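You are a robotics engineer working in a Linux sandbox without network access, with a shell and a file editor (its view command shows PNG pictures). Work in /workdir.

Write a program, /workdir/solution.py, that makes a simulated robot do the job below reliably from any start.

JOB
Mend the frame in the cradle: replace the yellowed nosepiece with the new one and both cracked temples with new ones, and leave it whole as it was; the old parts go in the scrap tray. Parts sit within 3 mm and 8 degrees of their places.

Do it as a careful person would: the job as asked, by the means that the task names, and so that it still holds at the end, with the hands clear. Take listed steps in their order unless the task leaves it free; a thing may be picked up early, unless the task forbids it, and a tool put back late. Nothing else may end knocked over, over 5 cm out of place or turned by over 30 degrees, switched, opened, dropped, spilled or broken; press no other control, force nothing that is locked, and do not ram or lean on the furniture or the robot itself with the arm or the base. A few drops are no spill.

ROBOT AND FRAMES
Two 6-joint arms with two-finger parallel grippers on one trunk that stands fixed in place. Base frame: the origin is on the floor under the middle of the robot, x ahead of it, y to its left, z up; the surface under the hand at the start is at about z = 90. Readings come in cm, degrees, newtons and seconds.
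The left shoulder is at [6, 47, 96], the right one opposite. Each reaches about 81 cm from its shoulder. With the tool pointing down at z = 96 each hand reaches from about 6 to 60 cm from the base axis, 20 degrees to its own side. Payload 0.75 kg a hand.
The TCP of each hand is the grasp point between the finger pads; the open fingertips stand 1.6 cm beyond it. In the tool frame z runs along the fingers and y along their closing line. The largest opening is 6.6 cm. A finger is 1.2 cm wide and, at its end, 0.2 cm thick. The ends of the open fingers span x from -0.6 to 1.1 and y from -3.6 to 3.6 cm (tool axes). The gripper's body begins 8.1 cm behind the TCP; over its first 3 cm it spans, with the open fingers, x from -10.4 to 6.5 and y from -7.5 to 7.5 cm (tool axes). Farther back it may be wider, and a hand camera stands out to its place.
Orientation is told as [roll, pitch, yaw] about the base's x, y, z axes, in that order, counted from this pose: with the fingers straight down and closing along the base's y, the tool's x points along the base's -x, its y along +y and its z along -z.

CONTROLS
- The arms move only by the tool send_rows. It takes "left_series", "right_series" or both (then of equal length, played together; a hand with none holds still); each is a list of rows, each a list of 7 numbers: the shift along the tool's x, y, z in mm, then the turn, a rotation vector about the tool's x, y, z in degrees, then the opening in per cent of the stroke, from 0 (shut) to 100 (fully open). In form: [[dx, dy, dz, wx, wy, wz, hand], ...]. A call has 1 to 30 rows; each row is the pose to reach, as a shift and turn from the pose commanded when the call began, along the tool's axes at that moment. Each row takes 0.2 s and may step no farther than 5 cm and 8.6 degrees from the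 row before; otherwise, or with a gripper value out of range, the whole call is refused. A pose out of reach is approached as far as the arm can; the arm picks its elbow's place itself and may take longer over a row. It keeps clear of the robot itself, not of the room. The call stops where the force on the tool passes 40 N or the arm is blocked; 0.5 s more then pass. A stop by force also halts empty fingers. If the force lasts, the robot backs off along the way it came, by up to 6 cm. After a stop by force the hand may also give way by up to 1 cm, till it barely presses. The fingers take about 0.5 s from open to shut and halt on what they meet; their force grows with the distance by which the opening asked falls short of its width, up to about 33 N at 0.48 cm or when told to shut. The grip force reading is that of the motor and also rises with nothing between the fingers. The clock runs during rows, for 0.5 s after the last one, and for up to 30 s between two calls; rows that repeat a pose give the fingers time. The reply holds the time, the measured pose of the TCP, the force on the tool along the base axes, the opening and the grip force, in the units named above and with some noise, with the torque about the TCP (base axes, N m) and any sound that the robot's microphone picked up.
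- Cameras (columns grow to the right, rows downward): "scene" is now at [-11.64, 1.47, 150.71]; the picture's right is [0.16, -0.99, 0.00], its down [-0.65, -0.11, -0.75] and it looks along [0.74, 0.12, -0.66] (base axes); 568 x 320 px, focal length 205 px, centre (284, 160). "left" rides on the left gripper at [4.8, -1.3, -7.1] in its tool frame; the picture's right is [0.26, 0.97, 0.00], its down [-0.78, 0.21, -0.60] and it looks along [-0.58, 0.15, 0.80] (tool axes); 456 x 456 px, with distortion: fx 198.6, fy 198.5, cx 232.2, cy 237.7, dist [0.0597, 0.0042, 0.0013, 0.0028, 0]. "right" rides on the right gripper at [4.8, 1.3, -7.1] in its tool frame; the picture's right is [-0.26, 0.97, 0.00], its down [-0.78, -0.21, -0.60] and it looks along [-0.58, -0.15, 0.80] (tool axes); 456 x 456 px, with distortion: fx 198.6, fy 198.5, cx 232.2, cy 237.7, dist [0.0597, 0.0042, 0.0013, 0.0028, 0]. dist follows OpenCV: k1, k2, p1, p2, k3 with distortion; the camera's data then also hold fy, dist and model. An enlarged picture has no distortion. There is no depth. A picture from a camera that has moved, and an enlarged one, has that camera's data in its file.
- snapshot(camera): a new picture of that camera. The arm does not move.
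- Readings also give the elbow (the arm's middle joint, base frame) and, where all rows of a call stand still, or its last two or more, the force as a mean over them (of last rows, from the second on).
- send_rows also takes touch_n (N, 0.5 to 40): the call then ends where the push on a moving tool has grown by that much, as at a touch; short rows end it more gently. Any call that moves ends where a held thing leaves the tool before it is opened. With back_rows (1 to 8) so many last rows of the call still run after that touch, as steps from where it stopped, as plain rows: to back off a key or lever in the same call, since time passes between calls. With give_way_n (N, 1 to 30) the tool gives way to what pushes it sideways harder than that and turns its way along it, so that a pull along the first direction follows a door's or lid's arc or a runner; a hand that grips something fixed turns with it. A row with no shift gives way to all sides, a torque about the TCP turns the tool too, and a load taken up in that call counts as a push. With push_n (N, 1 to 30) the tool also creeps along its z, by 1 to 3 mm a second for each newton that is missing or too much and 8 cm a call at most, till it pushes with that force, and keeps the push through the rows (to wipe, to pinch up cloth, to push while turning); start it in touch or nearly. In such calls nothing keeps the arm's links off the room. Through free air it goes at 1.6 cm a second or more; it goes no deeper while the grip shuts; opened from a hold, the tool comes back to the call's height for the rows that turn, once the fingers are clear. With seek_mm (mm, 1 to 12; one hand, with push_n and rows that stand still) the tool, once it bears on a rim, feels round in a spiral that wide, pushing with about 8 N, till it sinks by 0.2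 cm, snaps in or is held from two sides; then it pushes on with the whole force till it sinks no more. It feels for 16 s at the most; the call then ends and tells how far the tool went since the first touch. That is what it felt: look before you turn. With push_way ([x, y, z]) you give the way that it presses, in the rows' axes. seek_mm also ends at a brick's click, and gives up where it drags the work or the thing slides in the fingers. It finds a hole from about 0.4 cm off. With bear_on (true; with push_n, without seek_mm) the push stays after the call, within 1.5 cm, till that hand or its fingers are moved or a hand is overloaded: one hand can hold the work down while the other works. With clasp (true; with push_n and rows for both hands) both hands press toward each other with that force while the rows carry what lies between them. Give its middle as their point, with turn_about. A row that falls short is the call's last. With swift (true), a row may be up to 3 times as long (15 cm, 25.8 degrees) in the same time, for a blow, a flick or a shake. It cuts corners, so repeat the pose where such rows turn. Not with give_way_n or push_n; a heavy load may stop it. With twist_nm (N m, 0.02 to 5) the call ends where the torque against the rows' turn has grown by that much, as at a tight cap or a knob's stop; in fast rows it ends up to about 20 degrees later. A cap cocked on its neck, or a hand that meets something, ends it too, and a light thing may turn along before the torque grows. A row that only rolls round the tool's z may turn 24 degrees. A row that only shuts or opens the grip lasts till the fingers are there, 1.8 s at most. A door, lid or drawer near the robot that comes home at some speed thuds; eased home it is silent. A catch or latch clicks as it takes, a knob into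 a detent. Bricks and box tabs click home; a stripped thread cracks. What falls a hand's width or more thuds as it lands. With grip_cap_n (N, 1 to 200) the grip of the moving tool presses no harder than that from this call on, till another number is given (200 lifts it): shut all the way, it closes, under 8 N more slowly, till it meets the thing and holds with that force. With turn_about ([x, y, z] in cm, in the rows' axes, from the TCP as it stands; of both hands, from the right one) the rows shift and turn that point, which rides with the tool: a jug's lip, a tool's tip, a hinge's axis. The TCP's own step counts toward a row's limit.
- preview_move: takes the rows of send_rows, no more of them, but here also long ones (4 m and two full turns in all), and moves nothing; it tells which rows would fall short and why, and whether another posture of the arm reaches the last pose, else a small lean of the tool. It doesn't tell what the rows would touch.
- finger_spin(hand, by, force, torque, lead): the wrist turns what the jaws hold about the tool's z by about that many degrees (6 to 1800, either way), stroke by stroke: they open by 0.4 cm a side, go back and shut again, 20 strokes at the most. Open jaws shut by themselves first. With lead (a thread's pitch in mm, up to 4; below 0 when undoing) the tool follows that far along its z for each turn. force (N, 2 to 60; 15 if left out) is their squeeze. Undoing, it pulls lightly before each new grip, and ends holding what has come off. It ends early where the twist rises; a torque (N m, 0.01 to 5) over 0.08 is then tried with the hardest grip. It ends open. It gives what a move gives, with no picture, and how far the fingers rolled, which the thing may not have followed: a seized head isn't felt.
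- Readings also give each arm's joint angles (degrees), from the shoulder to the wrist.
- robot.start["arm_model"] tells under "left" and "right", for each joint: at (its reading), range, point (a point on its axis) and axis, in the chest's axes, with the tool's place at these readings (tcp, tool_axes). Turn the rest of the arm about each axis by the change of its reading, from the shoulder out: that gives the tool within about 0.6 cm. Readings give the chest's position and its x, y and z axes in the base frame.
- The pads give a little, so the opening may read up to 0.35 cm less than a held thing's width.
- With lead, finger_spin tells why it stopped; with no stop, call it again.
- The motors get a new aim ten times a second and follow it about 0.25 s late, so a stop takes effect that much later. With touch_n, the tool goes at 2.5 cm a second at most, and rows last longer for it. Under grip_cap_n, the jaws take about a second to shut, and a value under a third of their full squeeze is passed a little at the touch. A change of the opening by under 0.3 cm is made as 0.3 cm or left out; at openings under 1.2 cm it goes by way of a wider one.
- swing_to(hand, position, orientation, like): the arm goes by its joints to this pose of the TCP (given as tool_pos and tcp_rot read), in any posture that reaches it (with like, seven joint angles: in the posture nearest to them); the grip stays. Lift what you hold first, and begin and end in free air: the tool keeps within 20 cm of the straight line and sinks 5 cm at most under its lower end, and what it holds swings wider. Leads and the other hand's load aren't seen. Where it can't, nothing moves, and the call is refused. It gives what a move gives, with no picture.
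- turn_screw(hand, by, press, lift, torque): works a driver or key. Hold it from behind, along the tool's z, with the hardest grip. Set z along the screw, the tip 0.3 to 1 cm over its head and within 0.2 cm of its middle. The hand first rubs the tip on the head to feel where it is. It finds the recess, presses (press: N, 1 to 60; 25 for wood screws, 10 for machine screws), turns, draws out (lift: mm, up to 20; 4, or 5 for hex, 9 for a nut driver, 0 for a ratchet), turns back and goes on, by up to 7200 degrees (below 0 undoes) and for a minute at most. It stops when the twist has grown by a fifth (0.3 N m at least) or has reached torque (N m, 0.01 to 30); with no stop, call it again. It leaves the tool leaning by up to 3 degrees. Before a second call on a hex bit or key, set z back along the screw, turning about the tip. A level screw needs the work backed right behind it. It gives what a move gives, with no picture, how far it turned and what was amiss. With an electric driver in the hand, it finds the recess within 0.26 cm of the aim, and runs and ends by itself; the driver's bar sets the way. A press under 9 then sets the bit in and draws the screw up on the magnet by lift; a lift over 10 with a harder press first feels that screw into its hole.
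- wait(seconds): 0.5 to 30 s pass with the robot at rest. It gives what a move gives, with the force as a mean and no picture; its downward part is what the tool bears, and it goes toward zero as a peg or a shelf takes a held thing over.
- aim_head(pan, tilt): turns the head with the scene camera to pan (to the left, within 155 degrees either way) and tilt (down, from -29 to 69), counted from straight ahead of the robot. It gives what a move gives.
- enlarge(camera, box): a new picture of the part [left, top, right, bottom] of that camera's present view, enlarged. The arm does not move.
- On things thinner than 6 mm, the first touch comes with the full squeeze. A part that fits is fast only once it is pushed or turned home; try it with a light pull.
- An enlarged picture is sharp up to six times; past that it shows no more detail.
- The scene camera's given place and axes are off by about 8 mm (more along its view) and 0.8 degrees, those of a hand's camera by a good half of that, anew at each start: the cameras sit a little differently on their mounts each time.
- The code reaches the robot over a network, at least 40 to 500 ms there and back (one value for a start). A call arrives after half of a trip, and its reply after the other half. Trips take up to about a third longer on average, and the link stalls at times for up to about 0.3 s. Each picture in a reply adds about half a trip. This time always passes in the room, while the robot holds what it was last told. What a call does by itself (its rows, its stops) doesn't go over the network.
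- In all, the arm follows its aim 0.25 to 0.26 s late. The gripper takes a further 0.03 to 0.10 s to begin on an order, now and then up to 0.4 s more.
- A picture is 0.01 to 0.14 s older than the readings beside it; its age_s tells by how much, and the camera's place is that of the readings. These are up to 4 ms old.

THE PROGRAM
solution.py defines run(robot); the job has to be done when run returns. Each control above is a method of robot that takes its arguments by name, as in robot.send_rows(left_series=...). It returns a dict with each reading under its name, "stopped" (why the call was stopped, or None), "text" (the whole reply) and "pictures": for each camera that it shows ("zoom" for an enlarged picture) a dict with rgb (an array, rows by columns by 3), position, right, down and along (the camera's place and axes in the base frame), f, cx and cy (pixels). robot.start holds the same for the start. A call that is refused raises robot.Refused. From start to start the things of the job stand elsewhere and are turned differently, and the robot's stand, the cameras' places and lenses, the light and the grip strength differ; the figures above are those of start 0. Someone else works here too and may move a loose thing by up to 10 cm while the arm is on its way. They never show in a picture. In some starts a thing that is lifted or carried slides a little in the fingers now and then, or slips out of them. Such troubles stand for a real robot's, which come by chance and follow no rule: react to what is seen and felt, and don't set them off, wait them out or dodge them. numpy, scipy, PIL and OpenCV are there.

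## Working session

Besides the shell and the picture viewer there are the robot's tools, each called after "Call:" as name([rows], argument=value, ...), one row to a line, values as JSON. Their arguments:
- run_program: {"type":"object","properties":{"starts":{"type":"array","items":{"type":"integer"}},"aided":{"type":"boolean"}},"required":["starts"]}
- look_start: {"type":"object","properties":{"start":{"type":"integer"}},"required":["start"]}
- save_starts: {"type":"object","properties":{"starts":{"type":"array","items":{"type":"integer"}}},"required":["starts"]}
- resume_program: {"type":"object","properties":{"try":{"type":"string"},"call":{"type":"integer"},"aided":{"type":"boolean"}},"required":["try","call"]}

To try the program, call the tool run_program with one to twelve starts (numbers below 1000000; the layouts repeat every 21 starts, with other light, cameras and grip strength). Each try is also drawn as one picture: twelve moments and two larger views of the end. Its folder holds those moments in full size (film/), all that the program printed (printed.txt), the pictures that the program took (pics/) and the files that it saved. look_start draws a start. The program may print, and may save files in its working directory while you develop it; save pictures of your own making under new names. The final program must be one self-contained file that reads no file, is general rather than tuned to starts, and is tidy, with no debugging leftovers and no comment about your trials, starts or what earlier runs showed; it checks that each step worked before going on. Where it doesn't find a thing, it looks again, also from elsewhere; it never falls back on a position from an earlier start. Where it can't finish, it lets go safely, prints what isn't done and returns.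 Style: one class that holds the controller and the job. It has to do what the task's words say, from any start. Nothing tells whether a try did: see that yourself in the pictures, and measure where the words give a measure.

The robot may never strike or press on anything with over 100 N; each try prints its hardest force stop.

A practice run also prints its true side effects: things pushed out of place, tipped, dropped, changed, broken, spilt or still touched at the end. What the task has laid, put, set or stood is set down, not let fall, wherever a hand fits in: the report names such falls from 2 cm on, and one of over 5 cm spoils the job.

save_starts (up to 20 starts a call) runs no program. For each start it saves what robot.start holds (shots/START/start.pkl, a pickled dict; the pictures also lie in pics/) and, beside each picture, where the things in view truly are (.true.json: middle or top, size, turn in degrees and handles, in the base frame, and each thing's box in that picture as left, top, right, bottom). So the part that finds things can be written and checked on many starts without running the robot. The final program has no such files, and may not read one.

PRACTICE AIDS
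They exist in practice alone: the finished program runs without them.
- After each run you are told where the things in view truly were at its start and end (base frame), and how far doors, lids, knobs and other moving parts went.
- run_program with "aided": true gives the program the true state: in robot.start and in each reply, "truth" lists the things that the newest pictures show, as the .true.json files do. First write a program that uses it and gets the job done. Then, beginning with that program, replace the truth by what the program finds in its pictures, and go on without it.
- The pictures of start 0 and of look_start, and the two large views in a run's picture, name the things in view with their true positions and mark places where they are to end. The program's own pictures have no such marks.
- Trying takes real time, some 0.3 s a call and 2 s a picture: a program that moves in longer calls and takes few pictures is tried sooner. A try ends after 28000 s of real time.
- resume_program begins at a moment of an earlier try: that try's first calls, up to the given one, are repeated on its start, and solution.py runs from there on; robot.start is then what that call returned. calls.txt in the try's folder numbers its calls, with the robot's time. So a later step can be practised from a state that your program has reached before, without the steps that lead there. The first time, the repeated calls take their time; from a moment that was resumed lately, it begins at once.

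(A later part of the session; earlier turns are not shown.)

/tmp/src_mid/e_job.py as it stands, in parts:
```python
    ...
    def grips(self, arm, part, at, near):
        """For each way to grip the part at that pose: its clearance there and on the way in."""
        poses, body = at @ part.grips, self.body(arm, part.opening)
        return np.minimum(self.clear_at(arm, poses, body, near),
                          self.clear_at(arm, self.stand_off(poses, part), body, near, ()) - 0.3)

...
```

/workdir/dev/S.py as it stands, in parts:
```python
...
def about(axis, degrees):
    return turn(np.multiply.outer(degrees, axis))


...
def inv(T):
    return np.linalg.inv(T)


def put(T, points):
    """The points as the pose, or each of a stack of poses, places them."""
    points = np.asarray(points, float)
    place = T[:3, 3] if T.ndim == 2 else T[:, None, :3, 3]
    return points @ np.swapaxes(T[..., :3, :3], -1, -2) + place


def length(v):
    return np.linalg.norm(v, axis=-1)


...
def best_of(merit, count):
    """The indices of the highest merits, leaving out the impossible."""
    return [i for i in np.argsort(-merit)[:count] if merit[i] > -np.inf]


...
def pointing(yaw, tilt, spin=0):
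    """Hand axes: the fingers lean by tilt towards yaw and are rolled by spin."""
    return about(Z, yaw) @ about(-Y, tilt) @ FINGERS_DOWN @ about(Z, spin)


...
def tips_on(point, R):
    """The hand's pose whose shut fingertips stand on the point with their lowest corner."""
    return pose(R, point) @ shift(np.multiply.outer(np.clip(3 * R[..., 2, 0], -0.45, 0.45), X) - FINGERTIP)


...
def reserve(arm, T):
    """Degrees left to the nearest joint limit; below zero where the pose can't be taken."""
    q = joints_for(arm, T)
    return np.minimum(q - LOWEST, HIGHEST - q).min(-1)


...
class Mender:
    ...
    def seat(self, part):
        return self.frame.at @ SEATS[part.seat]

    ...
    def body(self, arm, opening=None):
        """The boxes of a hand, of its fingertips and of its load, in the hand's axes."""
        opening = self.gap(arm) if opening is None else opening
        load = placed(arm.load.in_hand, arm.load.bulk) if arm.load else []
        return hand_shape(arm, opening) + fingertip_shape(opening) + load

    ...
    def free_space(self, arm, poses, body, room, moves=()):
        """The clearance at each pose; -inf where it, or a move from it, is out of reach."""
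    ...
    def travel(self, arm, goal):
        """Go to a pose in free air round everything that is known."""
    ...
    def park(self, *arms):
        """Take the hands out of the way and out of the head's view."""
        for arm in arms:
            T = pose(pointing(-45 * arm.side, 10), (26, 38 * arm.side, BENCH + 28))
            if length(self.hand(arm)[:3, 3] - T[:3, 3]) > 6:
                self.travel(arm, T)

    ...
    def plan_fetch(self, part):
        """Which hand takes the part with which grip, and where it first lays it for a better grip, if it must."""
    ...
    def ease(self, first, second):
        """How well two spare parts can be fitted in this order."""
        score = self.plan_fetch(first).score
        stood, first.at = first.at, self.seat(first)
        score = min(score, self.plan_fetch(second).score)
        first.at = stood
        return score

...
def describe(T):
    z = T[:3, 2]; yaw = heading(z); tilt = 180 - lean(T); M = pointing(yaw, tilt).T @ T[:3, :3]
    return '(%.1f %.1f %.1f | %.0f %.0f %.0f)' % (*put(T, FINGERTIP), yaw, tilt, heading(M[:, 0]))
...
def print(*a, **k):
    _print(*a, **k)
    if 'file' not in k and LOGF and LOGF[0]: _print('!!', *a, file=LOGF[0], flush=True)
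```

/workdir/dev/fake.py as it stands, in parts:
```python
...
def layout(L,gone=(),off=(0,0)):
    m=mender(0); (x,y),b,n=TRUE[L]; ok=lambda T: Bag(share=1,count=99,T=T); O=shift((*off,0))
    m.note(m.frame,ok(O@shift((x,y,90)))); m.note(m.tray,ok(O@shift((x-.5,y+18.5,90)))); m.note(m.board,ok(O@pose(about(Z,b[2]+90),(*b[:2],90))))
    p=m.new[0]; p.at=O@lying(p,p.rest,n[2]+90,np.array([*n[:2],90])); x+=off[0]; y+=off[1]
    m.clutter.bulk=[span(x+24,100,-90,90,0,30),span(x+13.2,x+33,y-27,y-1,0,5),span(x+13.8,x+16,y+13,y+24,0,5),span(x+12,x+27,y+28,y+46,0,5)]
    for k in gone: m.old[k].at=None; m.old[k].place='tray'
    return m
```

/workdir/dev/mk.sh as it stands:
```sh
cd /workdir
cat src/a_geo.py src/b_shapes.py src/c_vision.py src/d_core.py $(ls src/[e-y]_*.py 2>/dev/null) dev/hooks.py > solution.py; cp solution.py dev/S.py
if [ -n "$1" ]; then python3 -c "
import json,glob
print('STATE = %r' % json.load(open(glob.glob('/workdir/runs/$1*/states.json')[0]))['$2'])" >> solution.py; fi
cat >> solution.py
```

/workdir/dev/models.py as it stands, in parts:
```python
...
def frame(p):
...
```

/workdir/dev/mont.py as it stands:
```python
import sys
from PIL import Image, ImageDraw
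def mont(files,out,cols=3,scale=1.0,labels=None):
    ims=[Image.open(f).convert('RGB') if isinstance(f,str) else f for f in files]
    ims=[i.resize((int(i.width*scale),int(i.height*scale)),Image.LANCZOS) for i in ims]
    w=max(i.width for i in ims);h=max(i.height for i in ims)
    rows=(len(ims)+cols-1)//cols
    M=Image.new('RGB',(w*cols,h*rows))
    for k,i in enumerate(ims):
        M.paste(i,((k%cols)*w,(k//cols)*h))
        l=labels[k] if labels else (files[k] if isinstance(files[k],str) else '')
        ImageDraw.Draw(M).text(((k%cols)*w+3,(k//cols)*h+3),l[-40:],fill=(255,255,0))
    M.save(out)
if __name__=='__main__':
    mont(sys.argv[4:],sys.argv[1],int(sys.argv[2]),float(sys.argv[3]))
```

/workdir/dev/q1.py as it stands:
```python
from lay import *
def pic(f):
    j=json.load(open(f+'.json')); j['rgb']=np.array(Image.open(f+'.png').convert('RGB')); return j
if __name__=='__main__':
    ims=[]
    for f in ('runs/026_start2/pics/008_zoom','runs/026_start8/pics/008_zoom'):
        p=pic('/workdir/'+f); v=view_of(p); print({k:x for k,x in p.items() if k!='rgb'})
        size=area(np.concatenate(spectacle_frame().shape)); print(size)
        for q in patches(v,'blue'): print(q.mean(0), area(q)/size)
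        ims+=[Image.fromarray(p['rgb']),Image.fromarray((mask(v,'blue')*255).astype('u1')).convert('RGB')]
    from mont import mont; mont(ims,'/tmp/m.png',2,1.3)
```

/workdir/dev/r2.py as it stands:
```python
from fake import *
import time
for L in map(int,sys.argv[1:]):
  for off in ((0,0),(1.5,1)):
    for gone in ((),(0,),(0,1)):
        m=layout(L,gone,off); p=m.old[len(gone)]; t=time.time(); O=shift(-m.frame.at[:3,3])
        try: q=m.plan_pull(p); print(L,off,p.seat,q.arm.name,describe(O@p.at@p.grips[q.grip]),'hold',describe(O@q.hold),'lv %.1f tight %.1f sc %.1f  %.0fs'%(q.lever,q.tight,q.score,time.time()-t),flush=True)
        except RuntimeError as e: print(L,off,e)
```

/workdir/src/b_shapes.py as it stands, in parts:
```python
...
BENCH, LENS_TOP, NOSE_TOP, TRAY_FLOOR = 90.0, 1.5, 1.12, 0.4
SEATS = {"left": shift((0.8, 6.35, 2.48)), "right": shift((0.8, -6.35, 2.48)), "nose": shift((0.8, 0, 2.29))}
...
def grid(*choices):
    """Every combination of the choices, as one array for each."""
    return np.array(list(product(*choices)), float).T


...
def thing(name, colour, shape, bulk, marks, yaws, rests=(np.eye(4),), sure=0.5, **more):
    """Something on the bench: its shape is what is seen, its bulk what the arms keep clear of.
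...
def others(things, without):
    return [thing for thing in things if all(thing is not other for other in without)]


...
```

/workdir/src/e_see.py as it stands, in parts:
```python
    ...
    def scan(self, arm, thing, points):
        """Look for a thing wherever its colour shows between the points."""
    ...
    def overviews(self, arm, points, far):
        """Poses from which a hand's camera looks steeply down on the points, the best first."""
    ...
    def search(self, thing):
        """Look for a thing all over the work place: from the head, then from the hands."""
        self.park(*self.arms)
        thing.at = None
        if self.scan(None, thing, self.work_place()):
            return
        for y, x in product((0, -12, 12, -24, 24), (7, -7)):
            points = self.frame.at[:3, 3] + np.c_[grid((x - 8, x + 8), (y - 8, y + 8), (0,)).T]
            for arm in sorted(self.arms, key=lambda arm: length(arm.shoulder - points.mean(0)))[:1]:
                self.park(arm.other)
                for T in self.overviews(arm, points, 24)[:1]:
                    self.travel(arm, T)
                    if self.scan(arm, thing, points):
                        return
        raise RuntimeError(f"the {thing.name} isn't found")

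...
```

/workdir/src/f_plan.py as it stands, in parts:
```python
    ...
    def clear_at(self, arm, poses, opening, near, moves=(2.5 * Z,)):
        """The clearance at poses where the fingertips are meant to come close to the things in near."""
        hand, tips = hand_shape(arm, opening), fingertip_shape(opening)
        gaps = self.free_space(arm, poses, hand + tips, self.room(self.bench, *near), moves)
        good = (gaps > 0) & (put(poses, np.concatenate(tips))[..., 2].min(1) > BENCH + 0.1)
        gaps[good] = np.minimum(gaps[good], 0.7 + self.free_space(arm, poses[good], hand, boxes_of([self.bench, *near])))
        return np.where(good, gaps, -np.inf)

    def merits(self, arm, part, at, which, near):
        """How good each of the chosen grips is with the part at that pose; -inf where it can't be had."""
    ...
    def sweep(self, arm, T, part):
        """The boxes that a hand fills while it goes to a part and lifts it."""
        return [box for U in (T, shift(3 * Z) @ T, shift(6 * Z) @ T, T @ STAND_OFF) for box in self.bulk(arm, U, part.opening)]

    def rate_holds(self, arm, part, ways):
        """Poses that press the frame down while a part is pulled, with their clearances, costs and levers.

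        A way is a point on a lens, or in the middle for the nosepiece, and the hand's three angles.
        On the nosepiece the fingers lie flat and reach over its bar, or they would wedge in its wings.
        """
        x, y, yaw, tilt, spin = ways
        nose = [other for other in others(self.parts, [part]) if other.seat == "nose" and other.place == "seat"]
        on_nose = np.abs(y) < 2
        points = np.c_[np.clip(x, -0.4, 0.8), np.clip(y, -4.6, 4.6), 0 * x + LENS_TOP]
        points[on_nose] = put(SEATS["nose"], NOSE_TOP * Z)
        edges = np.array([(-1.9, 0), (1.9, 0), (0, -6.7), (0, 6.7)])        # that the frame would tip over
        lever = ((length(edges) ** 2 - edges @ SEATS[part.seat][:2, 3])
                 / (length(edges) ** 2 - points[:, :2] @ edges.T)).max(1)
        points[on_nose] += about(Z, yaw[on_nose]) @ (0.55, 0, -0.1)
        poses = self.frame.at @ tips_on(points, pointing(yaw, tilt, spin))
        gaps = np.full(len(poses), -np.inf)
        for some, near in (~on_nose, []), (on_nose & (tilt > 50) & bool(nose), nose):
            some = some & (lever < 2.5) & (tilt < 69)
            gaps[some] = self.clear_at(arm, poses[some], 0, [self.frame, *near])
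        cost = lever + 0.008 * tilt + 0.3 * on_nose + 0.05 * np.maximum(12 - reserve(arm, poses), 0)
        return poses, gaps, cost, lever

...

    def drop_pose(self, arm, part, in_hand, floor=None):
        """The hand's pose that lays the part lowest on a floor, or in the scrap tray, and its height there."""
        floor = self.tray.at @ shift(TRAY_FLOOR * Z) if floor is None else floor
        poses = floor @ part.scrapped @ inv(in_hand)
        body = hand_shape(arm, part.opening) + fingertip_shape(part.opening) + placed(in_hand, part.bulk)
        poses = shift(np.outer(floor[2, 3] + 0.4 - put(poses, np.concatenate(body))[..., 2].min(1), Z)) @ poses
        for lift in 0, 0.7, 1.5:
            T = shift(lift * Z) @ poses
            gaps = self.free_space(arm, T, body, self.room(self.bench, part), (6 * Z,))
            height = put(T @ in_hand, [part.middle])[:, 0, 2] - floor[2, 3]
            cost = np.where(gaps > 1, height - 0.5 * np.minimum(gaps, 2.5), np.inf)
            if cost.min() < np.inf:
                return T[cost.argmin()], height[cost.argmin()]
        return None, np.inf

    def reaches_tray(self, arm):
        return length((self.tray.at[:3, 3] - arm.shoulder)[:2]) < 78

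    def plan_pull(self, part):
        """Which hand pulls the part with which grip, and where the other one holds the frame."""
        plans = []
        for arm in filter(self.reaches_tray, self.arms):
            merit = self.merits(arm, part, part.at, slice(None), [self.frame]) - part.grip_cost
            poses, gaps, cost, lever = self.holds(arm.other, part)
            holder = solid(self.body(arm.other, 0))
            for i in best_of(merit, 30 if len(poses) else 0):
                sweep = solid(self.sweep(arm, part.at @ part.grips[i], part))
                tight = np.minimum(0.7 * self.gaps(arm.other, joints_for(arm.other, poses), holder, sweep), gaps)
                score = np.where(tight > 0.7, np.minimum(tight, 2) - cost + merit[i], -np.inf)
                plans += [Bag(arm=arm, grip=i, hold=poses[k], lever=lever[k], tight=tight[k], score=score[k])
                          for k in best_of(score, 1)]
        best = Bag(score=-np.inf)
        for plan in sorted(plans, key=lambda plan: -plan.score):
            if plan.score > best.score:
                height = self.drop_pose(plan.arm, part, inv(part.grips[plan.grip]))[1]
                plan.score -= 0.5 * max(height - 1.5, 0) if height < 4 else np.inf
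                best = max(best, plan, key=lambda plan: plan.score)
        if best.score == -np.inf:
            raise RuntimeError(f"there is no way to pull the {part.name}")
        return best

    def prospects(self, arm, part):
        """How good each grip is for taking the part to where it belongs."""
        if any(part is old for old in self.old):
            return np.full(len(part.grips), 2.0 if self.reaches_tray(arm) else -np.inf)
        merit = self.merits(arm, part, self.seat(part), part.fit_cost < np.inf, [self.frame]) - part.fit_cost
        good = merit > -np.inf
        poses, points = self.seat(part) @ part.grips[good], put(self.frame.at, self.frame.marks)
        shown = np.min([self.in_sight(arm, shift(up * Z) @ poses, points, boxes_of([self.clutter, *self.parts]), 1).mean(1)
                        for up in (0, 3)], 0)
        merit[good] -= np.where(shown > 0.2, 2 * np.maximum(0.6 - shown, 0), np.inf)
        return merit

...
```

```bash
cd /workdir; python3 - <<'E'
p='src/f_plan.py'; s=open(p).read()
old=s[s.index('    def rate_holds('):s.index('    def drop_pose(')]
new='''    def holds(self, arm, part, ways, sweep=None):
        """Ways to press the frame down while a part is pulled, rated, the best first.

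        A way is a point on a lens, or in the middle for the nosepiece, and the hand's three angles.
        On the nosepiece the fingers lie flat and reach over its bar, or they would wedge in its wings.
        """
        x, y, yaw, tilt, spin = ways
        nose = [other for other in others(self.parts, [part]) if other.seat == "nose" and other.place == "seat"]
        on_nose = np.abs(y) < 2
        points = np.c_[np.clip(x, -0.4, 0.8), np.clip(y, -4.4, 4.4), 0 * x + LENS_TOP]
        points[on_nose] = put(SEATS["nose"], NOSE_TOP * Z)
        edges = np.array([(-1.9, 0), (1.9, 0), (0, -6.7), (0, 6.7)])        # that the frame would tip over
        lever = ((length(edges) ** 2 - edges @ SEATS[part.seat][:2, 3])
                 / (length(edges) ** 2 - points[:, :2] @ edges.T)).max(1)
        points += on_nose[:, None] * (about(Z, yaw) @ (0.55, 0, -0.1))
        poses = self.frame.at @ tips_on(points, pointing(yaw, tilt, spin))
        gaps = np.full(len(poses), -np.inf)
        for some, near in (~on_nose, []), (on_nose & (tilt > 50) & bool(nose), nose):
            some = some & (lever < 2.5) & (tilt < 69)
            gaps[some] = self.clear_at(arm, poses[some], 0, [self.frame, *near])
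        if sweep:
            some = gaps > 0
            gaps[some] = np.minimum(gaps[some], 0.7 * self.free_space(arm, poses[some], self.body(arm, 0), sweep))
        merit = (np.minimum(gaps, 2) + 2 * np.minimum(gaps - 1.1, 0) - lever - 0.008 * tilt - 0.3 * on_nose
                 - 0.05 * np.maximum(12 - reserve(arm, poses), 0))
        return [Bag(way=ways[:, i], hold=poses[i], lever=lever[i], gap=gaps[i], merit=merit[i])
                for i in best_of(merit, len(merit))]

'''
s=s.replace(old,new)
old=s[s.index("    def plan_pull("):s.index("    def prospects(")]
new='''    def plan_pull(self, part):
        """Which hand pulls the part with which grip, and where the other one holds the frame."""
        def paired(arm, grip, merit, ways):
            holds = self.holds(arm.other, part, ways, self.sweep(arm, part.at @ part.grips[grip], part))
            return [Bag(arm=arm, grip=grip, grip_merit=merit, holds=holds, score=merit + best.merit, **vars(best))
                    for best in holds[:1]]

        plans, random = [], np.random.default_rng(0)
        for arm in filter(self.reaches_tray, self.arms):
            ways = [hold.way for y in (-4, -3.3, -2.4, 0, 2.4, 3.3, 4) for hold in self.holds(
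                arm.other, part, grid((0.4,), (y,), range(-120, 121, 15), range(12, 68, 11 if y else 5), range(0, 360, 30)))[:50]]
            merit = self.merits(arm, part, part.at, slice(None), [self.frame]) - part.grip_cost
            for grip in best_of(merit, 30 if ways else 0):
                plans += paired(arm, grip, merit[grip], np.transpose(ways))
        best = Bag(score=-np.inf)
        for plan in sorted(plans, key=lambda plan: -plan.score)[:8]:
            for spread in 1, 0.7, 0.5, 0.3:
                ways = np.array([hold.way for hold in plan.holds[:15]])
                scatter = spread * random.normal(size=(10, *ways.shape)) * (0.3, 0.3, 7, 4, 12)
                plan, = paired(plan.arm, plan.grip, plan.grip_merit, np.vstack([ways, *(ways + scatter)]).T)
            if plan.gap > 0.55 and plan.score > best.score:
                height = self.drop_pose(plan.arm, part, inv(part.grips[plan.grip]))[1]
                plan.score -= 0.5 * max(height - 1.5, 0) if height < 4 else np.inf
                best = max(best, plan, key=lambda plan: plan.score)
        if best.score == -np.inf:
            raise RuntimeError(f"there is no way to pull the {part.name}")
        return best

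'''
s=s.replace(old,new); open(p,'w').write(s)
E
bash dev/mk.sh </dev/null; cd dev; sed -i 's/q.tight/q.gap/; s/((0,0),(1.5,1))/((0,0),(.7,.5))/' r2.py
(python3 r2.py 2 6 7 18 > a.txt &  python3 r2.py 0 8 12 17 >b.txt; wait); cat a.txt b.txt
```

```text
2 (0, 0) left left (0.8 5.8 5.6 | -90 54 0) hold (1.3 0.5 3.7 | 37 67 -10) lv 1.9 tight 1.6 sc 0.6  3s
2 (0, 0) right left (0.8 -6.9 10.2 | -90 62 0) hold (0.2 -3.2 1.9 | 24 62 21) lv 1.5 tight 1.2 sc 0.9  4s
2 (0, 0) nose left (0.2 0.7 2.5 | -103 8 180) hold (1.1 -2.4 1.8 | 45 56 39) lv 1.5 tight 1.2 sc 0.9  4s
2 (0.7, 0.5) left left (0.8 5.8 5.7 | -90 62 0) hold (1.3 0.5 3.7 | 36 66 -10) lv 1.9 tight 1.7 sc 0.4  3s
2 (0.7, 0.5) right left (0.8 -6.9 10.2 | -90 62 180) hold (0.2 -3.0 1.9 | 33 60 2) lv 1.5 tight 1.1 sc 0.9  4s
2 (0.7, 0.5) nose left (0.2 0.7 2.5 | -103 8 180) hold (1.1 -2.4 1.8 | 45 55 34) lv 1.6 tight 1.2 sc 0.9  3s
6 (0, 0) left left (0.8 5.8 6.7 | -90 62 0) hold (1.3 0.5 3.7 | 40 68 -6) lv 1.9 tight 1.5 sc 0.1  2s
6 (0, 0) right left (0.8 -6.9 10.2 | -90 62 0) hold (0.2 -3.1 1.9 | 33 60 -6) lv 1.4 tight 1.1 sc 0.7  3s
6 (0, 0) nose left (0.2 0.7 2.5 | -103 8 180) hold (0.5 -2.5 1.9 | 31 62 11) lv 1.6 tight 1.1 sc 0.3  3s
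6 (0.7, 0.5) left left (0.8 5.8 6.7 | -90 62 0) hold (1.5 0.2 3.5 | 48 65 -118) lv 1.9 tight 0.6 sc -1.7  2s
6 (0.7, 0.5) right left (0.8 -7.0 10.3 | -90 70 -0) hold (0.2 -2.9 1.9 | 32 62 3) lv 1.4 tight 1.1 sc 0.7  3s
6 (0.7, 0.5) nose left (0.2 0.7 2.5 | -103 8 180) hold (0.0 -2.9 1.9 | 33 61 9) lv 1.8 tight 1.3 sc 0.4  2s
7 (0, 0) left left (0.8 5.8 5.6 | -90 54 0) hold (1.3 0.5 3.7 | 36 66 -10) lv 1.9 tight 1.7 sc 0.6  2s
7 (0, 0) right left (0.8 -6.9 10.2 | -90 62 180) hold (0.3 -2.9 1.9 | 33 60 -6) lv 1.4 tight 1.1 sc 0.9  3s
7 (0, 0) nose left (0.2 0.7 2.5 | 0 0 -77) hold (-0.2 -3.0 1.9 | 31 60 6) lv 1.8 tight 1.3 sc 0.6  3s
7 (0.7, 0.5) left left (0.8 5.8 5.7 | -90 62 0) hold (1.3 0.5 3.7 | 37 67 -11) lv 1.9 tight 1.6 sc 0.4  2s
7 (0.7, 0.5) right left (0.8 -6.9 10.2 | -90 62 180) hold (0.3 -2.8 1.9 | 31 62 3) lv 1.4 tight 1.1 sc 0.9  3s
7 (0.7, 0.5) nose left (0.2 0.7 2.5 | 0 0 -77) hold (-0.2 -3.0 1.9 | 37 60 -2) lv 1.9 tight 1.2 sc 0.5  3s
18 (0, 0) left left (0.8 5.8 5.7 | -90 62 0) hold (1.3 0.5 3.7 | 36 66 -10) lv 1.9 tight 1.7 sc 0.6  2s
18 (0, 0) right left (0.8 -6.9 8.2 | -90 62 0) hold (0.1 -3.6 1.9 | 22 61 2) lv 1.5 tight 1.2 sc 0.9  3s
18 (0, 0) nose left (0.2 0.7 2.5 | 0 0 -77) hold (0.4 -2.7 1.9 | 29 61 0) lv 1.7 tight 1.1 sc 0.6  3s
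18 (0.7, 0.5) left left (0.8 5.8 5.7 | -90 62 0) hold (1.3 0.5 3.7 | 36 66 -9) lv 1.9 tight 1.7 sc 0.4  2s
18 (0.7, 0.5) right left (0.8 -7.0 10.3 | -90 70 -0) hold (0.5 -3.1 1.9 | 27 61 -1) lv 1.3 tight 1.1 sc 0.9  3s
18 (0.7, 0.5) nose left (0.2 0.7 2.5 | -103 8 180) hold (0.1 -2.7 1.9 | 33 58 5) lv 1.7 tight 1.1 sc 0.6  3s
0 (0, 0) left left (0.8 5.8 8.2 | -90 62 0) hold (0.7 4.2 1.9 | 11 59 3) lv 1.2 tight 1.3 sc 1.4  8s
0 (0, 0) there is no way to pull the cracked right temple
0 (0, 0) nose left (0.1 0.5 2.6 | -103 32 -0) hold (0.8 -2.5 1.5 | 119 47 90) lv 1.6 tight 1.3 sc 0.8  8s
0 (0.7, 0.5) left left (0.8 5.8 8.2 | -90 62 0) hold (0.7 4.2 1.9 | 11 59 3) lv 1.2 tight 1.3 sc 1.4  8s
0 (0.7, 0.5) there is no way to pull the cracked right temple
0 (0.7, 0.5) nose left (0.2 0.6 2.6 | -90 24 0) hold (0.6 -2.4 1.5 | 122 46 97) lv 1.5 tight 1.2 sc 0.8  8s
8 (0, 0) left left (0.8 5.8 5.7 | -90 62 0) hold (1.4 -0.1 3.3 | 16 50 -96) lv 1.9 tight 2.2 sc 1.2  4s
8 (0, 0) right left (0.8 -6.9 10.2 | -90 62 180) hold (0.3 -3.1 1.9 | 17 62 26) lv 1.4 tight 1.3 sc 1.1  5s
8 (0, 0) nose left (0.2 0.6 2.6 | -103 16 0) hold (0.1 -3.0 1.8 | 54 43 -158) lv 1.9 tight 1.5 sc 0.9  4s
8 (0.7, 0.5) left left (0.8 5.8 5.7 | -90 62 0) hold (1.5 -0.2 3.4 | 16 50 -101) lv 1.9 tight 2.2 sc 1.2  4s
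8 (0.7, 0.5) right left (0.8 -6.9 10.2 | -90 62 180) hold (0.3 -3.1 1.9 | 17 62 26) lv 1.4 tight 1.3 sc 1.1  5s
8 (0.7, 0.5) nose left (0.2 0.6 2.6 | -103 16 180) hold (0.2 -3.1 1.8 | 40 50 37) lv 1.8 tight 1.6 sc 1.0  4s
12 (0, 0) left left (0.8 5.7 8.3 | -90 70 -0) hold (0.6 4.4 1.9 | 14 57 9) lv 1.2 tight 1.3 sc 1.4  8s
12 (0, 0) there is no way to pull the cracked right temple
12 (0, 0) nose left (0.2 0.5 2.6 | -90 40 180) hold (0.2 -3.5 1.6 | 55 40 -106) lv 2.0 tight 1.8 sc 0.9  8s
12 (0.7, 0.5) left left (0.8 5.7 8.3 | -90 70 -0) hold (0.6 4.4 1.9 | 14 57 9) lv 1.2 tight 1.3 sc 1.4  8s
12 (0.7, 0.5) there is no way to pull the cracked right temple
12 (0.7, 0.5) nose left (0.2 0.5 2.6 | -90 40 0) hold (0.0 -3.5 1.6 | 59 42 -101) lv 2.0 tight 1.9 sc 1.0  8s
17 (0, 0) left left (0.8 5.8 5.7 | -90 62 0) hold (1.6 -0.1 3.4 | 22 56 -112) lv 1.9 tight 2.0 sc 1.2  4s
17 (0, 0) right left (0.8 -6.9 10.2 | -90 62 180) hold (0.5 -3.3 1.9 | 17 63 20) lv 1.3 tight 1.2 sc 1.1  5s
17 (0, 0) nose left (0.2 0.7 2.5 | -103 8 180) hold (0.7 -2.7 1.8 | 43 55 39) lv 1.6 tight 1.4 sc 0.8  4s
17 (0.7, 0.5) left left (0.8 5.8 5.7 | -90 62 0) hold (1.5 -0.2 3.4 | 23 56 75) lv 1.9 tight 2.0 sc 1.2  3s
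17 (0.7, 0.5) right left (0.8 -6.9 10.2 | -90 62 180) hold (0.4 -3.2 1.9 | 18 60 23) lv 1.3 tight 1.2 sc 1.1  5s
17 (0.7, 0.5) nose left (0.2 0.7 2.5 | -103 8 180) hold (0.4 -2.8 1.8 | 41 56 35) lv 1.7 tight 1.3 sc 0.8  4s
```

```bash
cd /workdir; python3 - <<'E'
p='src/f_plan.py'; s=open(p).read()
old=s[s.index("    def reaches_tray("):s.index("    def prospects(")]
new='''    def nearest_arm(self, point):
        return min(self.arms, key=lambda arm: length(arm.shoulder - point))

    def plan_pull(self, part):
        """The grip by which the hand near the tray pulls the part, and where the other one holds the frame."""
        arm, random = self.nearest_arm(self.tray.at[:3, 3]), np.random.default_rng(0)
        merit = self.merits(arm, part, part.at, slice(None), [self.frame]) - part.grip_cost

        def paired(grip, ways):
            holds = self.holds(arm.other, part, np.transpose(ways), self.sweep(arm, part.at @ part.grips[grip], part))
            return [Bag(arm=arm, grip=grip, ways=np.array([hold.way for hold in holds[:15]]),
                        score=merit[grip] + best.merit, **vars(best)) for best in holds[:1]]

        ways = []
        for y in -4, -3.3, -2.4, 0, 2.4, 3.3, 4:
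            holds = self.holds(arm.other, part, grid((0.4,), (y,), range(-90, 106, 15), range(67, 11, -9 if y else -4), range(0, 360, 30)))
            ways += [hold.way for hold in holds[:600:1 + min(len(holds), 600) // 120]]
        plans = [plan for grip in best_of(merit, 30 if ways else 0) for plan in paired(grip, ways)]
        best = Bag(score=-np.inf)
        for plan in sorted(plans, key=lambda plan: -plan.score)[:8]:
            for spread in 1, 0.7, 0.5, 0.3:
                scatter = spread * random.normal(size=(10, *plan.ways.shape)) * (0.3, 0.3, 7, 4, 12)
                plan, = paired(plan.grip, np.vstack([plan.ways, *(plan.ways + scatter)]))
            if plan.gap > 0.55 and plan.score > best.score:
                height = self.drop_pose(arm, part, inv(part.grips[plan.grip]))[1]
                plan.score -= 0.5 * max(height - 1.5, 0) if height < 4 else np.inf
                best = max(best, plan, key=lambda plan: plan.score)
        if best.score == -np.inf:
            raise RuntimeError(f"there is no way to pull the {part.name}")
        return best

'''
s=s.replace(old,new)
s=s.replace("2.0 if self.reaches_tray(arm) else -np.inf","2.0 if arm is self.nearest_arm(self.tray.at[:3, 3]) else -np.inf")
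s=s.replace("(tilt < 69)","(tilt < 71)")
open(p,'w').write(s)
p='src/e_see.py'; s=open(p).read()
old=s[s.index("            for arm in sorted(self.arms, key=lambda arm: length(arm.shoulder - points.mean(0)))[:1]:"):s.index('        raise RuntimeError(f"the {thing.name} isn\'t found")')]
s=s.replace(old,'''            arm = self.nearest_arm(points.mean(0))
            self.park(arm.other)
            for T in self.overviews(arm, points, 24)[:1]:
                self.travel(arm, T)
                if self.scan(arm, thing, points):
                    return
''')
open(p,'w').write(s)
E
bash dev/mk.sh </dev/null; cd dev; 
(python3 r2.py 6 14 4 19 > a.txt &  python3 r2.py 0 12 13 >b.txt; wait); cat a.txt b.txt
```

```text
6 (0, 0) left left (0.8 5.8 5.7 | -90 62 0) hold (1.3 0.5 3.7 | 41 69 -8) lv 1.9 tight 1.4 sc 0.1  2s
6 (0, 0) right left (0.8 -6.9 10.2 | -90 62 0) hold (0.2 -2.7 1.9 | 32 62 2) lv 1.4 tight 1.1 sc 0.7  3s
6 (0, 0) nose left (0.2 0.6 2.6 | -103 16 180) hold (0.3 -2.9 1.9 | 32 60 9) lv 1.8 tight 1.3 sc 0.4  2s
6 (0.7, 0.5) left left (0.8 5.8 5.6 | -90 54 0) hold (1.5 0.2 3.5 | 49 65 -111) lv 1.9 tight 0.7 sc -1.6  2s
6 (0.7, 0.5) right left (0.8 -7.0 10.3 | -90 70 -0) hold (0.2 -2.9 1.9 | 30 62 3) lv 1.4 tight 1.1 sc 0.6  3s
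6 (0.7, 0.5) nose left (0.2 0.6 2.6 | -103 16 180) hold (0.1 -2.6 1.7 | 46 53 -56) lv 1.8 tight 1.1 sc 0.3  2s
14 (0, 0) left left (0.8 5.8 5.7 | -90 62 0) hold (1.3 0.5 3.7 | 37 67 -11) lv 1.9 tight 1.6 sc 0.6  3s
14 (0, 0) right left (0.8 -6.9 10.2 | -90 62 180) hold (0.2 -2.9 1.9 | 30 61 4) lv 1.4 tight 1.1 sc 1.0  4s
14 (0, 0) nose left (0.2 0.7 2.5 | -103 8 0) hold (0.4 -2.7 1.8 | 53 50 -157) lv 1.7 tight 1.2 sc 0.7  4s
14 (0.7, 0.5) left left (0.8 5.8 5.7 | -90 62 0) hold (1.3 0.5 3.7 | 37 67 -10) lv 1.9 tight 1.6 sc 0.4  3s
14 (0.7, 0.5) right left (0.8 -6.9 10.2 | -90 62 180) hold (0.2 -2.9 1.9 | 32 61 -2) lv 1.4 tight 1.1 sc 1.0  4s
14 (0.7, 0.5) nose left (0.2 0.7 2.5 | -103 8 0) hold (0.1 -2.7 1.8 | 54 50 -149) lv 1.7 tight 1.3 sc 0.8  4s
4 (0, 0) left left (0.8 5.8 5.7 | -90 62 0) hold (1.4 0.5 3.7 | 35 66 -10) lv 1.9 tight 1.7 sc 0.5  2s
4 (0, 0) right left (0.8 -6.9 8.2 | -90 62 0) hold (0.3 -2.8 1.9 | 28 62 10) lv 1.4 tight 1.1 sc 0.9  4s
4 (0, 0) nose left (0.2 0.7 2.5 | -103 8 180) hold (0.3 -2.6 1.8 | 48 51 34) lv 1.6 tight 1.2 sc 0.8  3s
4 (0.7, 0.5) left left (0.8 5.8 5.7 | -90 62 0) hold (1.3 0.5 3.7 | 35 67 -10) lv 1.9 tight 1.7 sc 0.4  2s
4 (0.7, 0.5) right left (0.8 -6.9 10.2 | -90 62 180) hold (0.4 -2.6 1.9 | 29 61 17) lv 1.4 tight 1.1 sc 0.8  3s
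4 (0.7, 0.5) nose left (0.2 0.7 2.5 | -103 8 180) hold (0.3 -2.6 1.8 | 48 51 34) lv 1.6 tight 1.2 sc 0.8  3s
19 (0, 0) left left (0.8 5.8 5.7 | -90 62 0) hold (1.4 -0.0 3.3 | 17 50 -95) lv 1.9 tight 2.1 sc 1.2  4s
19 (0, 0) right left (0.8 -6.9 10.2 | -90 62 0) hold (0.3 -3.2 1.8 | 20 61 27) lv 1.4 tight 1.2 sc 1.1  5s
19 (0, 0) nose left (0.2 0.6 2.6 | -103 16 0) hold (-0.1 -2.9 1.8 | 55 43 -152) lv 1.8 tight 1.4 sc 0.9  5s
19 (0.7, 0.5) left left (0.8 5.8 5.7 | -90 62 0) hold (1.4 -0.0 3.3 | 19 50 85) lv 1.9 tight 2.0 sc 1.2  4s
19 (0.7, 0.5) right left (0.8 -6.9 10.2 | -90 62 0) hold (0.5 -3.3 1.9 | 18 63 23) lv 1.3 tight 1.2 sc 1.1  5s
19 (0.7, 0.5) nose left (0.2 0.6 2.6 | -103 16 180) hold (0.7 -2.8 1.8 | 38 52 33) lv 1.7 tight 1.4 sc 0.9  5s
0 (0, 0) left left (0.8 5.8 8.2 | -90 62 0) hold (0.6 4.0 1.9 | 7 59 -4) lv 1.2 tight 1.3 sc 1.4  6s
0 (0, 0) right left (0.8 -7.0 10.3 | -90 70 -0) hold (0.3 -3.8 1.9 | 19 61 -1) lv 1.4 tight 1.2 sc 1.0  6s
0 (0, 0) nose left (0.1 0.5 2.6 | -103 32 180) hold (0.1 -3.0 1.8 | 29 47 18) lv 1.8 tight 1.5 sc 0.8  7s
0 (0.7, 0.5) left left (0.8 5.8 8.2 | -90 62 0) hold (0.5 4.1 1.9 | 7 55 2) lv 1.3 tight 1.3 sc 1.4  6s
0 (0.7, 0.5) right left (0.8 -6.9 10.2 | -90 62 0) hold (0.2 -3.7 1.9 | 17 61 -0) lv 1.4 tight 1.2 sc 1.0  6s
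0 (0.7, 0.5) nose left (0.1 0.5 2.6 | -103 32 -0) hold (0.3 -3.0 1.6 | 52 38 -107) lv 1.7 tight 1.3 sc 0.8  7s
12 (0, 0) left left (0.8 5.8 8.2 | -90 62 0) hold (0.6 4.1 1.8 | 11 50 -177) lv 1.2 tight 1.2 sc 1.4  6s
12 (0, 0) right left (0.8 -6.9 10.2 | -90 62 180) hold (0.5 -3.9 1.9 | 10 62 3) lv 1.2 tight 1.1 sc 1.0  6s
12 (0, 0) nose left (0.2 0.5 2.6 | -90 40 180) hold (0.6 -3.2 1.6 | 54 38 -115) lv 1.9 tight 1.6 sc 0.9  7s
12 (0.7, 0.5) left left (0.8 5.8 8.2 | -90 62 0) hold (0.5 4.0 1.9 | 1 58 2) lv 1.2 tight 1.3 sc 1.4  6s
12 (0.7, 0.5) right left (0.8 -6.9 10.2 | -90 62 180) hold (0.5 -3.6 1.9 | 9 62 6) lv 1.3 tight 1.1 sc 1.0  6s
12 (0.7, 0.5) nose left (0.2 0.5 2.6 | -90 40 0) hold (0.2 -3.0 1.5 | 62 38 -102) lv 1.8 tight 1.5 sc 0.9  7s
13 (0, 0) left left (0.8 5.7 8.3 | -90 70 -0) hold (0.7 4.4 1.9 | 14 58 9) lv 1.2 tight 1.2 sc 1.4  6s
13 (0, 0) right left (0.8 -7.0 10.3 | -90 78 0) hold (0.3 -3.0 1.9 | 27 61 -5) lv 1.3 tight 1.1 sc 1.0  6s
13 (0, 0) nose left (0.1 0.5 2.6 | -103 32 -0) hold (0.2 -2.9 1.6 | 63 39 -119) lv 1.7 tight 1.6 sc 1.1  7s
13 (0.7, 0.5) left left (0.8 5.7 8.3 | -90 70 -0) hold (0.7 4.4 1.9 | 14 58 9) lv 1.2 tight 1.2 sc 1.4  6s
13 (0.7, 0.5) right left (0.8 -7.0 10.3 | -90 70 -0) hold (0.4 -2.8 1.9 | 30 61 0) lv 1.4 tight 1.0 sc 0.8  6s
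13 (0.7, 0.5) nose left (0.1 0.5 2.6 | -103 32 -0) hold (0.6 -2.8 1.7 | 59 40 -123) lv 1.7 tight 1.5 sc 1.0  7s
```

```bash
cd /workdir/dev; cat > r3.py <<'E'
from fake import *
for L in map(int,sys.argv[1:]):
    m=layout(L,(0,1,2)); n,r,l=m.new; out='%d'%L
    def d(p):
        q=m.plan_fetch(p)
        if q.score<-99: return ' %s NONE'%p.seat
        T=p.grips[q.grip]; k=describe(T).split('|')
        return ' | %s %s h%s %s %.1f%s'%(p.seat,q.arm.name[0],k[0].split()[-1],k[1][:-1],q.score,' aside' if q.spot is not None else '')
    out+=d(n); n.at=m.seat(n); n.place='seat'
    e=(m.ease(r,l),m.ease(l,r)); out+='  ease %.1f %.1f'%e
    for p in ((l,r) if e[1]>e[0]+.5 else (r,l)): out+=d(p); p.at=m.seat(p); p.place='seat'
    print(out,flush=True)
E
(python3 r3.py 0 1 2 3 4 5 6 7 8 9 > a.txt &  python3 r3.py 10 11 12 13 14 15 16 17 18 19 >b.txt; wait); cat a.txt b.txt
```

```text
0 | nose r h0.3  -159 26 -157 2.2 aside  ease 1.3 2.2 | left r h3.9  0 46 0 2.3 | right r h3.9  0 46 0 2.2
1 | nose r h0.4  180 56 180 1.9 aside  ease 1.7 2.2 | left r h3.9  0 46 0 2.3 | right r h3.9  0 46 0 2.2
2 | nose l h0.2  0 0 0 2.8  ease 2.2 2.1 | right l h4.0  0 54 0 2.2 | left l h3.9  0 46 0 2.2
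3 | nose r h0.3  0 8 180 4.0  ease 1.7 2.2 | left r h3.9  0 46 0 2.3 | right r h3.9  0 46 0 2.2
4 | nose l h0.3  180 24 180 3.8  ease 0.7 2.1 | left l h5.6  -90 54 0 2.1 | right l h3.9  0 46 0 2.9
5 | nose r h0.3  0 8 0 3.5  ease 1.7 2.2 | left r h3.9  0 46 0 2.3 | right r h3.9  0 46 0 2.2
6 | nose l h0.2  0 0 0 4.0  ease 1.9 2.1 | right l h3.0  0 54 0 1.9 | left l h3.9  0 46 0 2.2
7 | nose r h0.3  -119 37 -34 1.2 aside  ease 2.2 2.1 | right l h3.9  0 46 0 2.2 | left l h3.9  0 46 0 2.2
8 | nose l h0.3  180 16 180 3.5  ease -inf 2.1 | left l h5.6  -90 54 0 2.1 | right r h3.9  0 46 0 2.2
9 | nose r h0.3  -130 21 -29 1.7 aside  ease 1.7 2.2 | left r h3.9  0 46 0 2.3 | right r h3.9  0 46 0 2.2
10 | nose r h0.3  0 8 0 3.9  ease 1.7 2.2 | left r h3.9  0 46 0 2.3 | right r h3.9  0 46 0 2.2
11 | nose r h0.3  180 16 180 2.6 aside  ease 1.5 2.2 | left r h3.9  0 46 0 2.3 | right r h3.9  0 46 0 2.2
12 | nose r h0.3  0 8 180 4.0  ease 1.4 2.1 | left r h3.9  0 46 0 2.3 | right r h5.6  90 54 0 2.1
13 | nose r h0.3  0 8 180 4.0  ease 1.5 2.1 | left r h3.9  0 46 0 2.3 | right r h5.6  90 54 0 2.1
14 | nose l h0.2  0 0 0 4.0  ease 1.6 2.1 | left l h5.6  -90 54 0 2.1 | right l h3.9  0 46 0 2.9
15 | nose r h0.3  180 32 180 2.1 aside  ease 1.3 2.2 | left r h3.9  0 46 0 2.3 | right r h3.9  0 46 0 2.2
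16 | nose l h0.3  0 24 0 2.3  ease 1.3 2.1 | left r h3.9  0 46 0 2.3 | right r h5.6  90 54 0 2.1
17 | nose l h0.3  180 8 0 2.6  ease -0.4 2.1 | left l h4.2  -90 62 0 2.1 | right r h5.6  90 54 0 2.1
18 | nose l h0.3  0 8 180 4.0  ease 1.2 2.1 | left l h5.6  -90 54 0 2.1 | right l h3.9  0 46 0 2.9
19 | nose l h0.3  -131 29 -19 1.9 aside  ease -inf 2.1 | left l h4.2  -90 62 0 2.1 | right r h3.9  0 46 0 2.2
```

```bash
cd /workdir/runs/026_start8; awk '/MARK insert192/,/MARK insert382/' log.txt | grep -v "locate\|travel" | cut -c1-150 | head -90
```

```text
MARK insert192 call 192 t 283.5 cpu 18
   >> 199 stopped in row 2 (left hand): the force on the tool changed by as much as was asked; the commanded pose now lies on the row's line, as far a
   >> 200 stopped in row 2 (left hand): the force on the tool changed by as much as was asked; the commanded pose now lies on the row's line, as far a
    bear 201 left -3 [ 0.05 -0.06 -0.17] [4.7, -6.1, 4.1]
    bear 202 left -6 [ 0.03 -0.03 -0.21] [9.1, -7.7, 9.6]
    bear 203 left -9 [ 0.04 -0.04 -0.22] [3.4, -4.5, 9.8]
    bear 204 left -12 [ 0.05 -0.03 -0.24] [0.0, -2.1, 12.7]
    bear 205 left -15 [ 0.06 -0.03 -0.25] [-4.5, 4.1, 13.6]
    bear 206 left -18 [ 0.09 -0.02 -0.27] [-0.6, -0.2, 18.6]
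   >> 207 heard: snap
    bear 207 left -21 [ 0.06 -0.02 -0.38] [-7.4, 6.7, 17.4]
    bear 208 left -3 [-0.01  0.01  0.04] [6.8, -6.3, 8.3]
MARK press209 call 209 t 301.4 cpu 18
FETCH new left temple left 602 (44.1 -7.4 97.3 | -78 62 0) spot None score 2.7
FETCH new right temple right 492 (44.9 -11.1 97.2 | 102 54 -0) spot None score 2.7
FETCH new right temple right 220 (45.6 -11.5 95.5 | 12 46 0) spot None score 1.7
  note 213 spares board True 0.78 128 (40.11 -10.13 90.00 | yaw 12 lean 0)
FETCH new left temple left 602 (44.1 -7.5 97.3 | -78 62 0) spot None score 2.7
  note 216 spares board True 0.95 231 (40.35 -9.91 89.52 | yaw 12 lean 2)
FETCH new left temple left 602 (44.4 -7.4 96.9 | -78 60 -0) spot None score 2.7
  note 219 new left temple True 0.60 78 (43.93 -6.66 91.42 | yaw 12 lean 2)
  gripped 222 0.74 [ 0.05 -0.09  0.02]
MARK pick223 call 223 t 336.0 cpu 20
  sight 231 True 0.78 189 before [0.08 0.06 2.26] now [ 0.12 -0.27  2.26] [1.7 0.2 0.1]
  sight 236 True 0.68 285 before [-0.08  0.01  1.59] now [-0.09  0.09  1.66] [-4.3 -0.5  4.4]
  sight 241 True 0.83 338 before [ 0.07 -0.08  0.87] now [0.05 0.05 0.93] [0.9 0.3 2.3]
  sight 246 True 0.81 332 before [0.06 0.1  0.33] now [0.1  0.1  0.39] [-0.3  0.   2.1]
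  sight 251 True 0.67 280 before [-0.04  0.06  0.23] now [-0.07  0.09  0.22] [ 0.8 -0.   2.5]
  sight 256 True 0.79 324 before [-0.   -0.18 -0.18] now [ 0.04 -0.05 -0.13] [-1.6 -0.1  1.8]
  sight 261 True 0.68 264 before [-0.07  0.12  0.45] now [-0.08  0.18  0.43] [0.8 0.5 2. ]
  sight 266 True 0.78 324 before [ 0.04 -0.13  0.38] now [ 0.03 -0.11 -0.36] [ 1.4 -0.4  1.5]
  sight 271 True 0.57 229 before [-0.03  0.04  0.22] now [ 0.02 -0.11  0.01] [-1.7 -0.4  0.7]
  sight 276 True 0.57 225 before [ 0.09  0.03 -0.35] now [ 0.02  0.13 -0.47] [ 1.5  0.6 -1.2]
    bear 277 left -3 [-0.13  0.02 -0.64] [7.9, -3.9, -1.0]
    bear 278 left -6 [-0.13  0.01 -0.64] [6.1, -3.0, 1.5]
    bear 279 left -9 [-0.12  0.02 -0.64] [7.6, -4.0, 6.0]
    bear 280 left -12 [-0.11  0.05 -0.65] [5.5, -3.8, 8.3]
    bear 281 left -15 [-0.11  0.05 -0.66] [-3.2, -0.8, 10.6]
    bear 282 left -18 [-0.12  0.06 -0.66] [-1.1, -0.5, 15.3]
    bear 283 left -21 [-0.11  0.06 -0.66] [2.9, -2.1, 18.1]
    bear 284 left -24 [-0.1   0.08 -0.67] [-0.4, -1.7, 20.9]
    bear 285 left -27 [-0.09  0.08 -0.68] [1.6, -0.2, 25.3]
    bear 286 left -30 [-0.07  0.08 -0.69] [-1.1, -0.2, 28.4]
    bear 287 left -3 [-0.03 -0.    0.05] [1.3, -0.8, 5.3]
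!! the new left temple didn't snap home
    bear 288 left 0 [-0.    0.    0.01] [3.3, -0.9, -0.3]
    bear 290 right 0 [ 0.04 -0.12 -0.31] [10.0, 13.6, 2.8]
  sight 301 True 0.74 225 before [-0.01 -0.12  2.64] now [-0.04 -0.29  2.98] [-0.7  0.9  4.9]
  sight 306 True 0.58 229 before [-0.08  0.09  1.54] now [-0.01  0.09  1.54] [0.1 0.2 1.6]
  sight 311 True 0.57 233 before [0.19 0.01 0.64] now [0.18 0.01 0.53] [-0.1 -0.1  0.6]
  sight 316 True 0.56 239 before [ 0.08 -0.01  0.42] now [ 0.08 -0.    0.1 ] [ 0.3 -0.2 -0.5]
  sight 321 True 0.59 221 before [-0.03 -0.1  -0.44] now [ 0.02 -0.06 -0.14] [ 0.1 -0.7  0.1]
  sight 326 True 0.55 214 before [0.11 0.04 0.9 ] now [ 0.04 -0.01  0.96] [-0.3  1.2  0.1]
  sight 331 True 0.58 240 before [ 0.05 -0.02  0.28] now [ 0.02 -0.    0.11] [ 0.  -0.2  0.2]
  sight 336 True 0.63 236 before [-0.18 -0.01 -0.35] now [-0.15  0.03 -0.06] [-0.2  0.1  0.3]
  sight 341 True 0.68 223 before [0.05 0.14 0.75] now [0.07 0.1  1.36] [ 0.3 -0.  -0.3]
  sight 346 True 0.49 191 before [ 0.17 -0.17  0.41] now [0.26 0.13 0.54] [ 0.2  0.1 -1.9]
  sight 351 True 0.66 263 before [-0.05  0.02  0.17] now [-0.12 -0.08  0.14] [ -0.3  -0.5 -14. ]
  sight 356 True 0.75 298 before [-0.11  0.09 -0.21] now [ 0.02  0.01 -0.19] [ 0.  -1.6 -5.7]
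  sight 361 True 0.72 282 before [ 0.06 -0.07  0.74] now [-0.02 -0.04  0.77] [-0.4  0.8 -1.6]
  sight 366 True 0.69 276 before [-0.07  0.12  0.24] now [-0.03  0.16  0.19] [ 0.2 -0.1 -0.1]
  sight 371 True 0.71 278 before [0.08 0.06 0.3 ] now [ 0.08 -0.03  0.33] [0.1 0.2 0.1]
  sight 376 True 0.67 268 before [-0.02 -0.15 -0.3 ] now [-0.05 -0.01 -0.32] [-0.3  0.3 -0.3]
    bear 377 left -3 [ 0.06 -0.06  0.14] [5.7, -0.8, 4.7]
    bear 378 left -6 [ 0.07 -0.09  0.13] [1.9, -0.5, 7.4]
   >> 379 heard: snap
    bear 379 left -9 [ 0.05 -0.05  0.01] [2.1, 0.2, 8.9]
    bear 380 left -3 [ 0.   -0.    0.01] [0.4, 0.8, 2.3]
  let go 381 new left temple seat (41.31 16.05 92.54 | yaw 1 lean 0) low 91.96
MARK insert382 call 382 t 451.5 cpu 42
```

```bash
cd /workdir/runs/026_start8; python3 ../../dev/mont.py /tmp/m.png 2 0.85 sight246.png sight256.png sight266.png sight276.png sight321.png sight336.png; grep -A3 "sight 231" log.txt | cut -c1-120; grep "travel" log.txt | awk '$2>223 && $2<236'
```

```text
  sight 231 True 0.78 189 before [0.08 0.06 2.26] now [ 0.12 -0.27  2.26] [1.7 0.2 0.1]
  locate 233 left True (0.81, 401) [0.   0.06 0.06]
  locate 235 right True (0.85, 367) [0.01 0.   0.  ]
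  sight 236 True 0.68 285 before [-0.08  0.01  1.59] now [-0.09  0.09  1.66] [-4.3 -0.5  4.4]
  travel 224 left (37.2 17.9 102.7 | -88 62 -0)
  travel 226 left (41.3 15.4 101.3 | -88 62 -0)
  travel 227 right (40.3 9.7 97.2 | 85 30 180)
```

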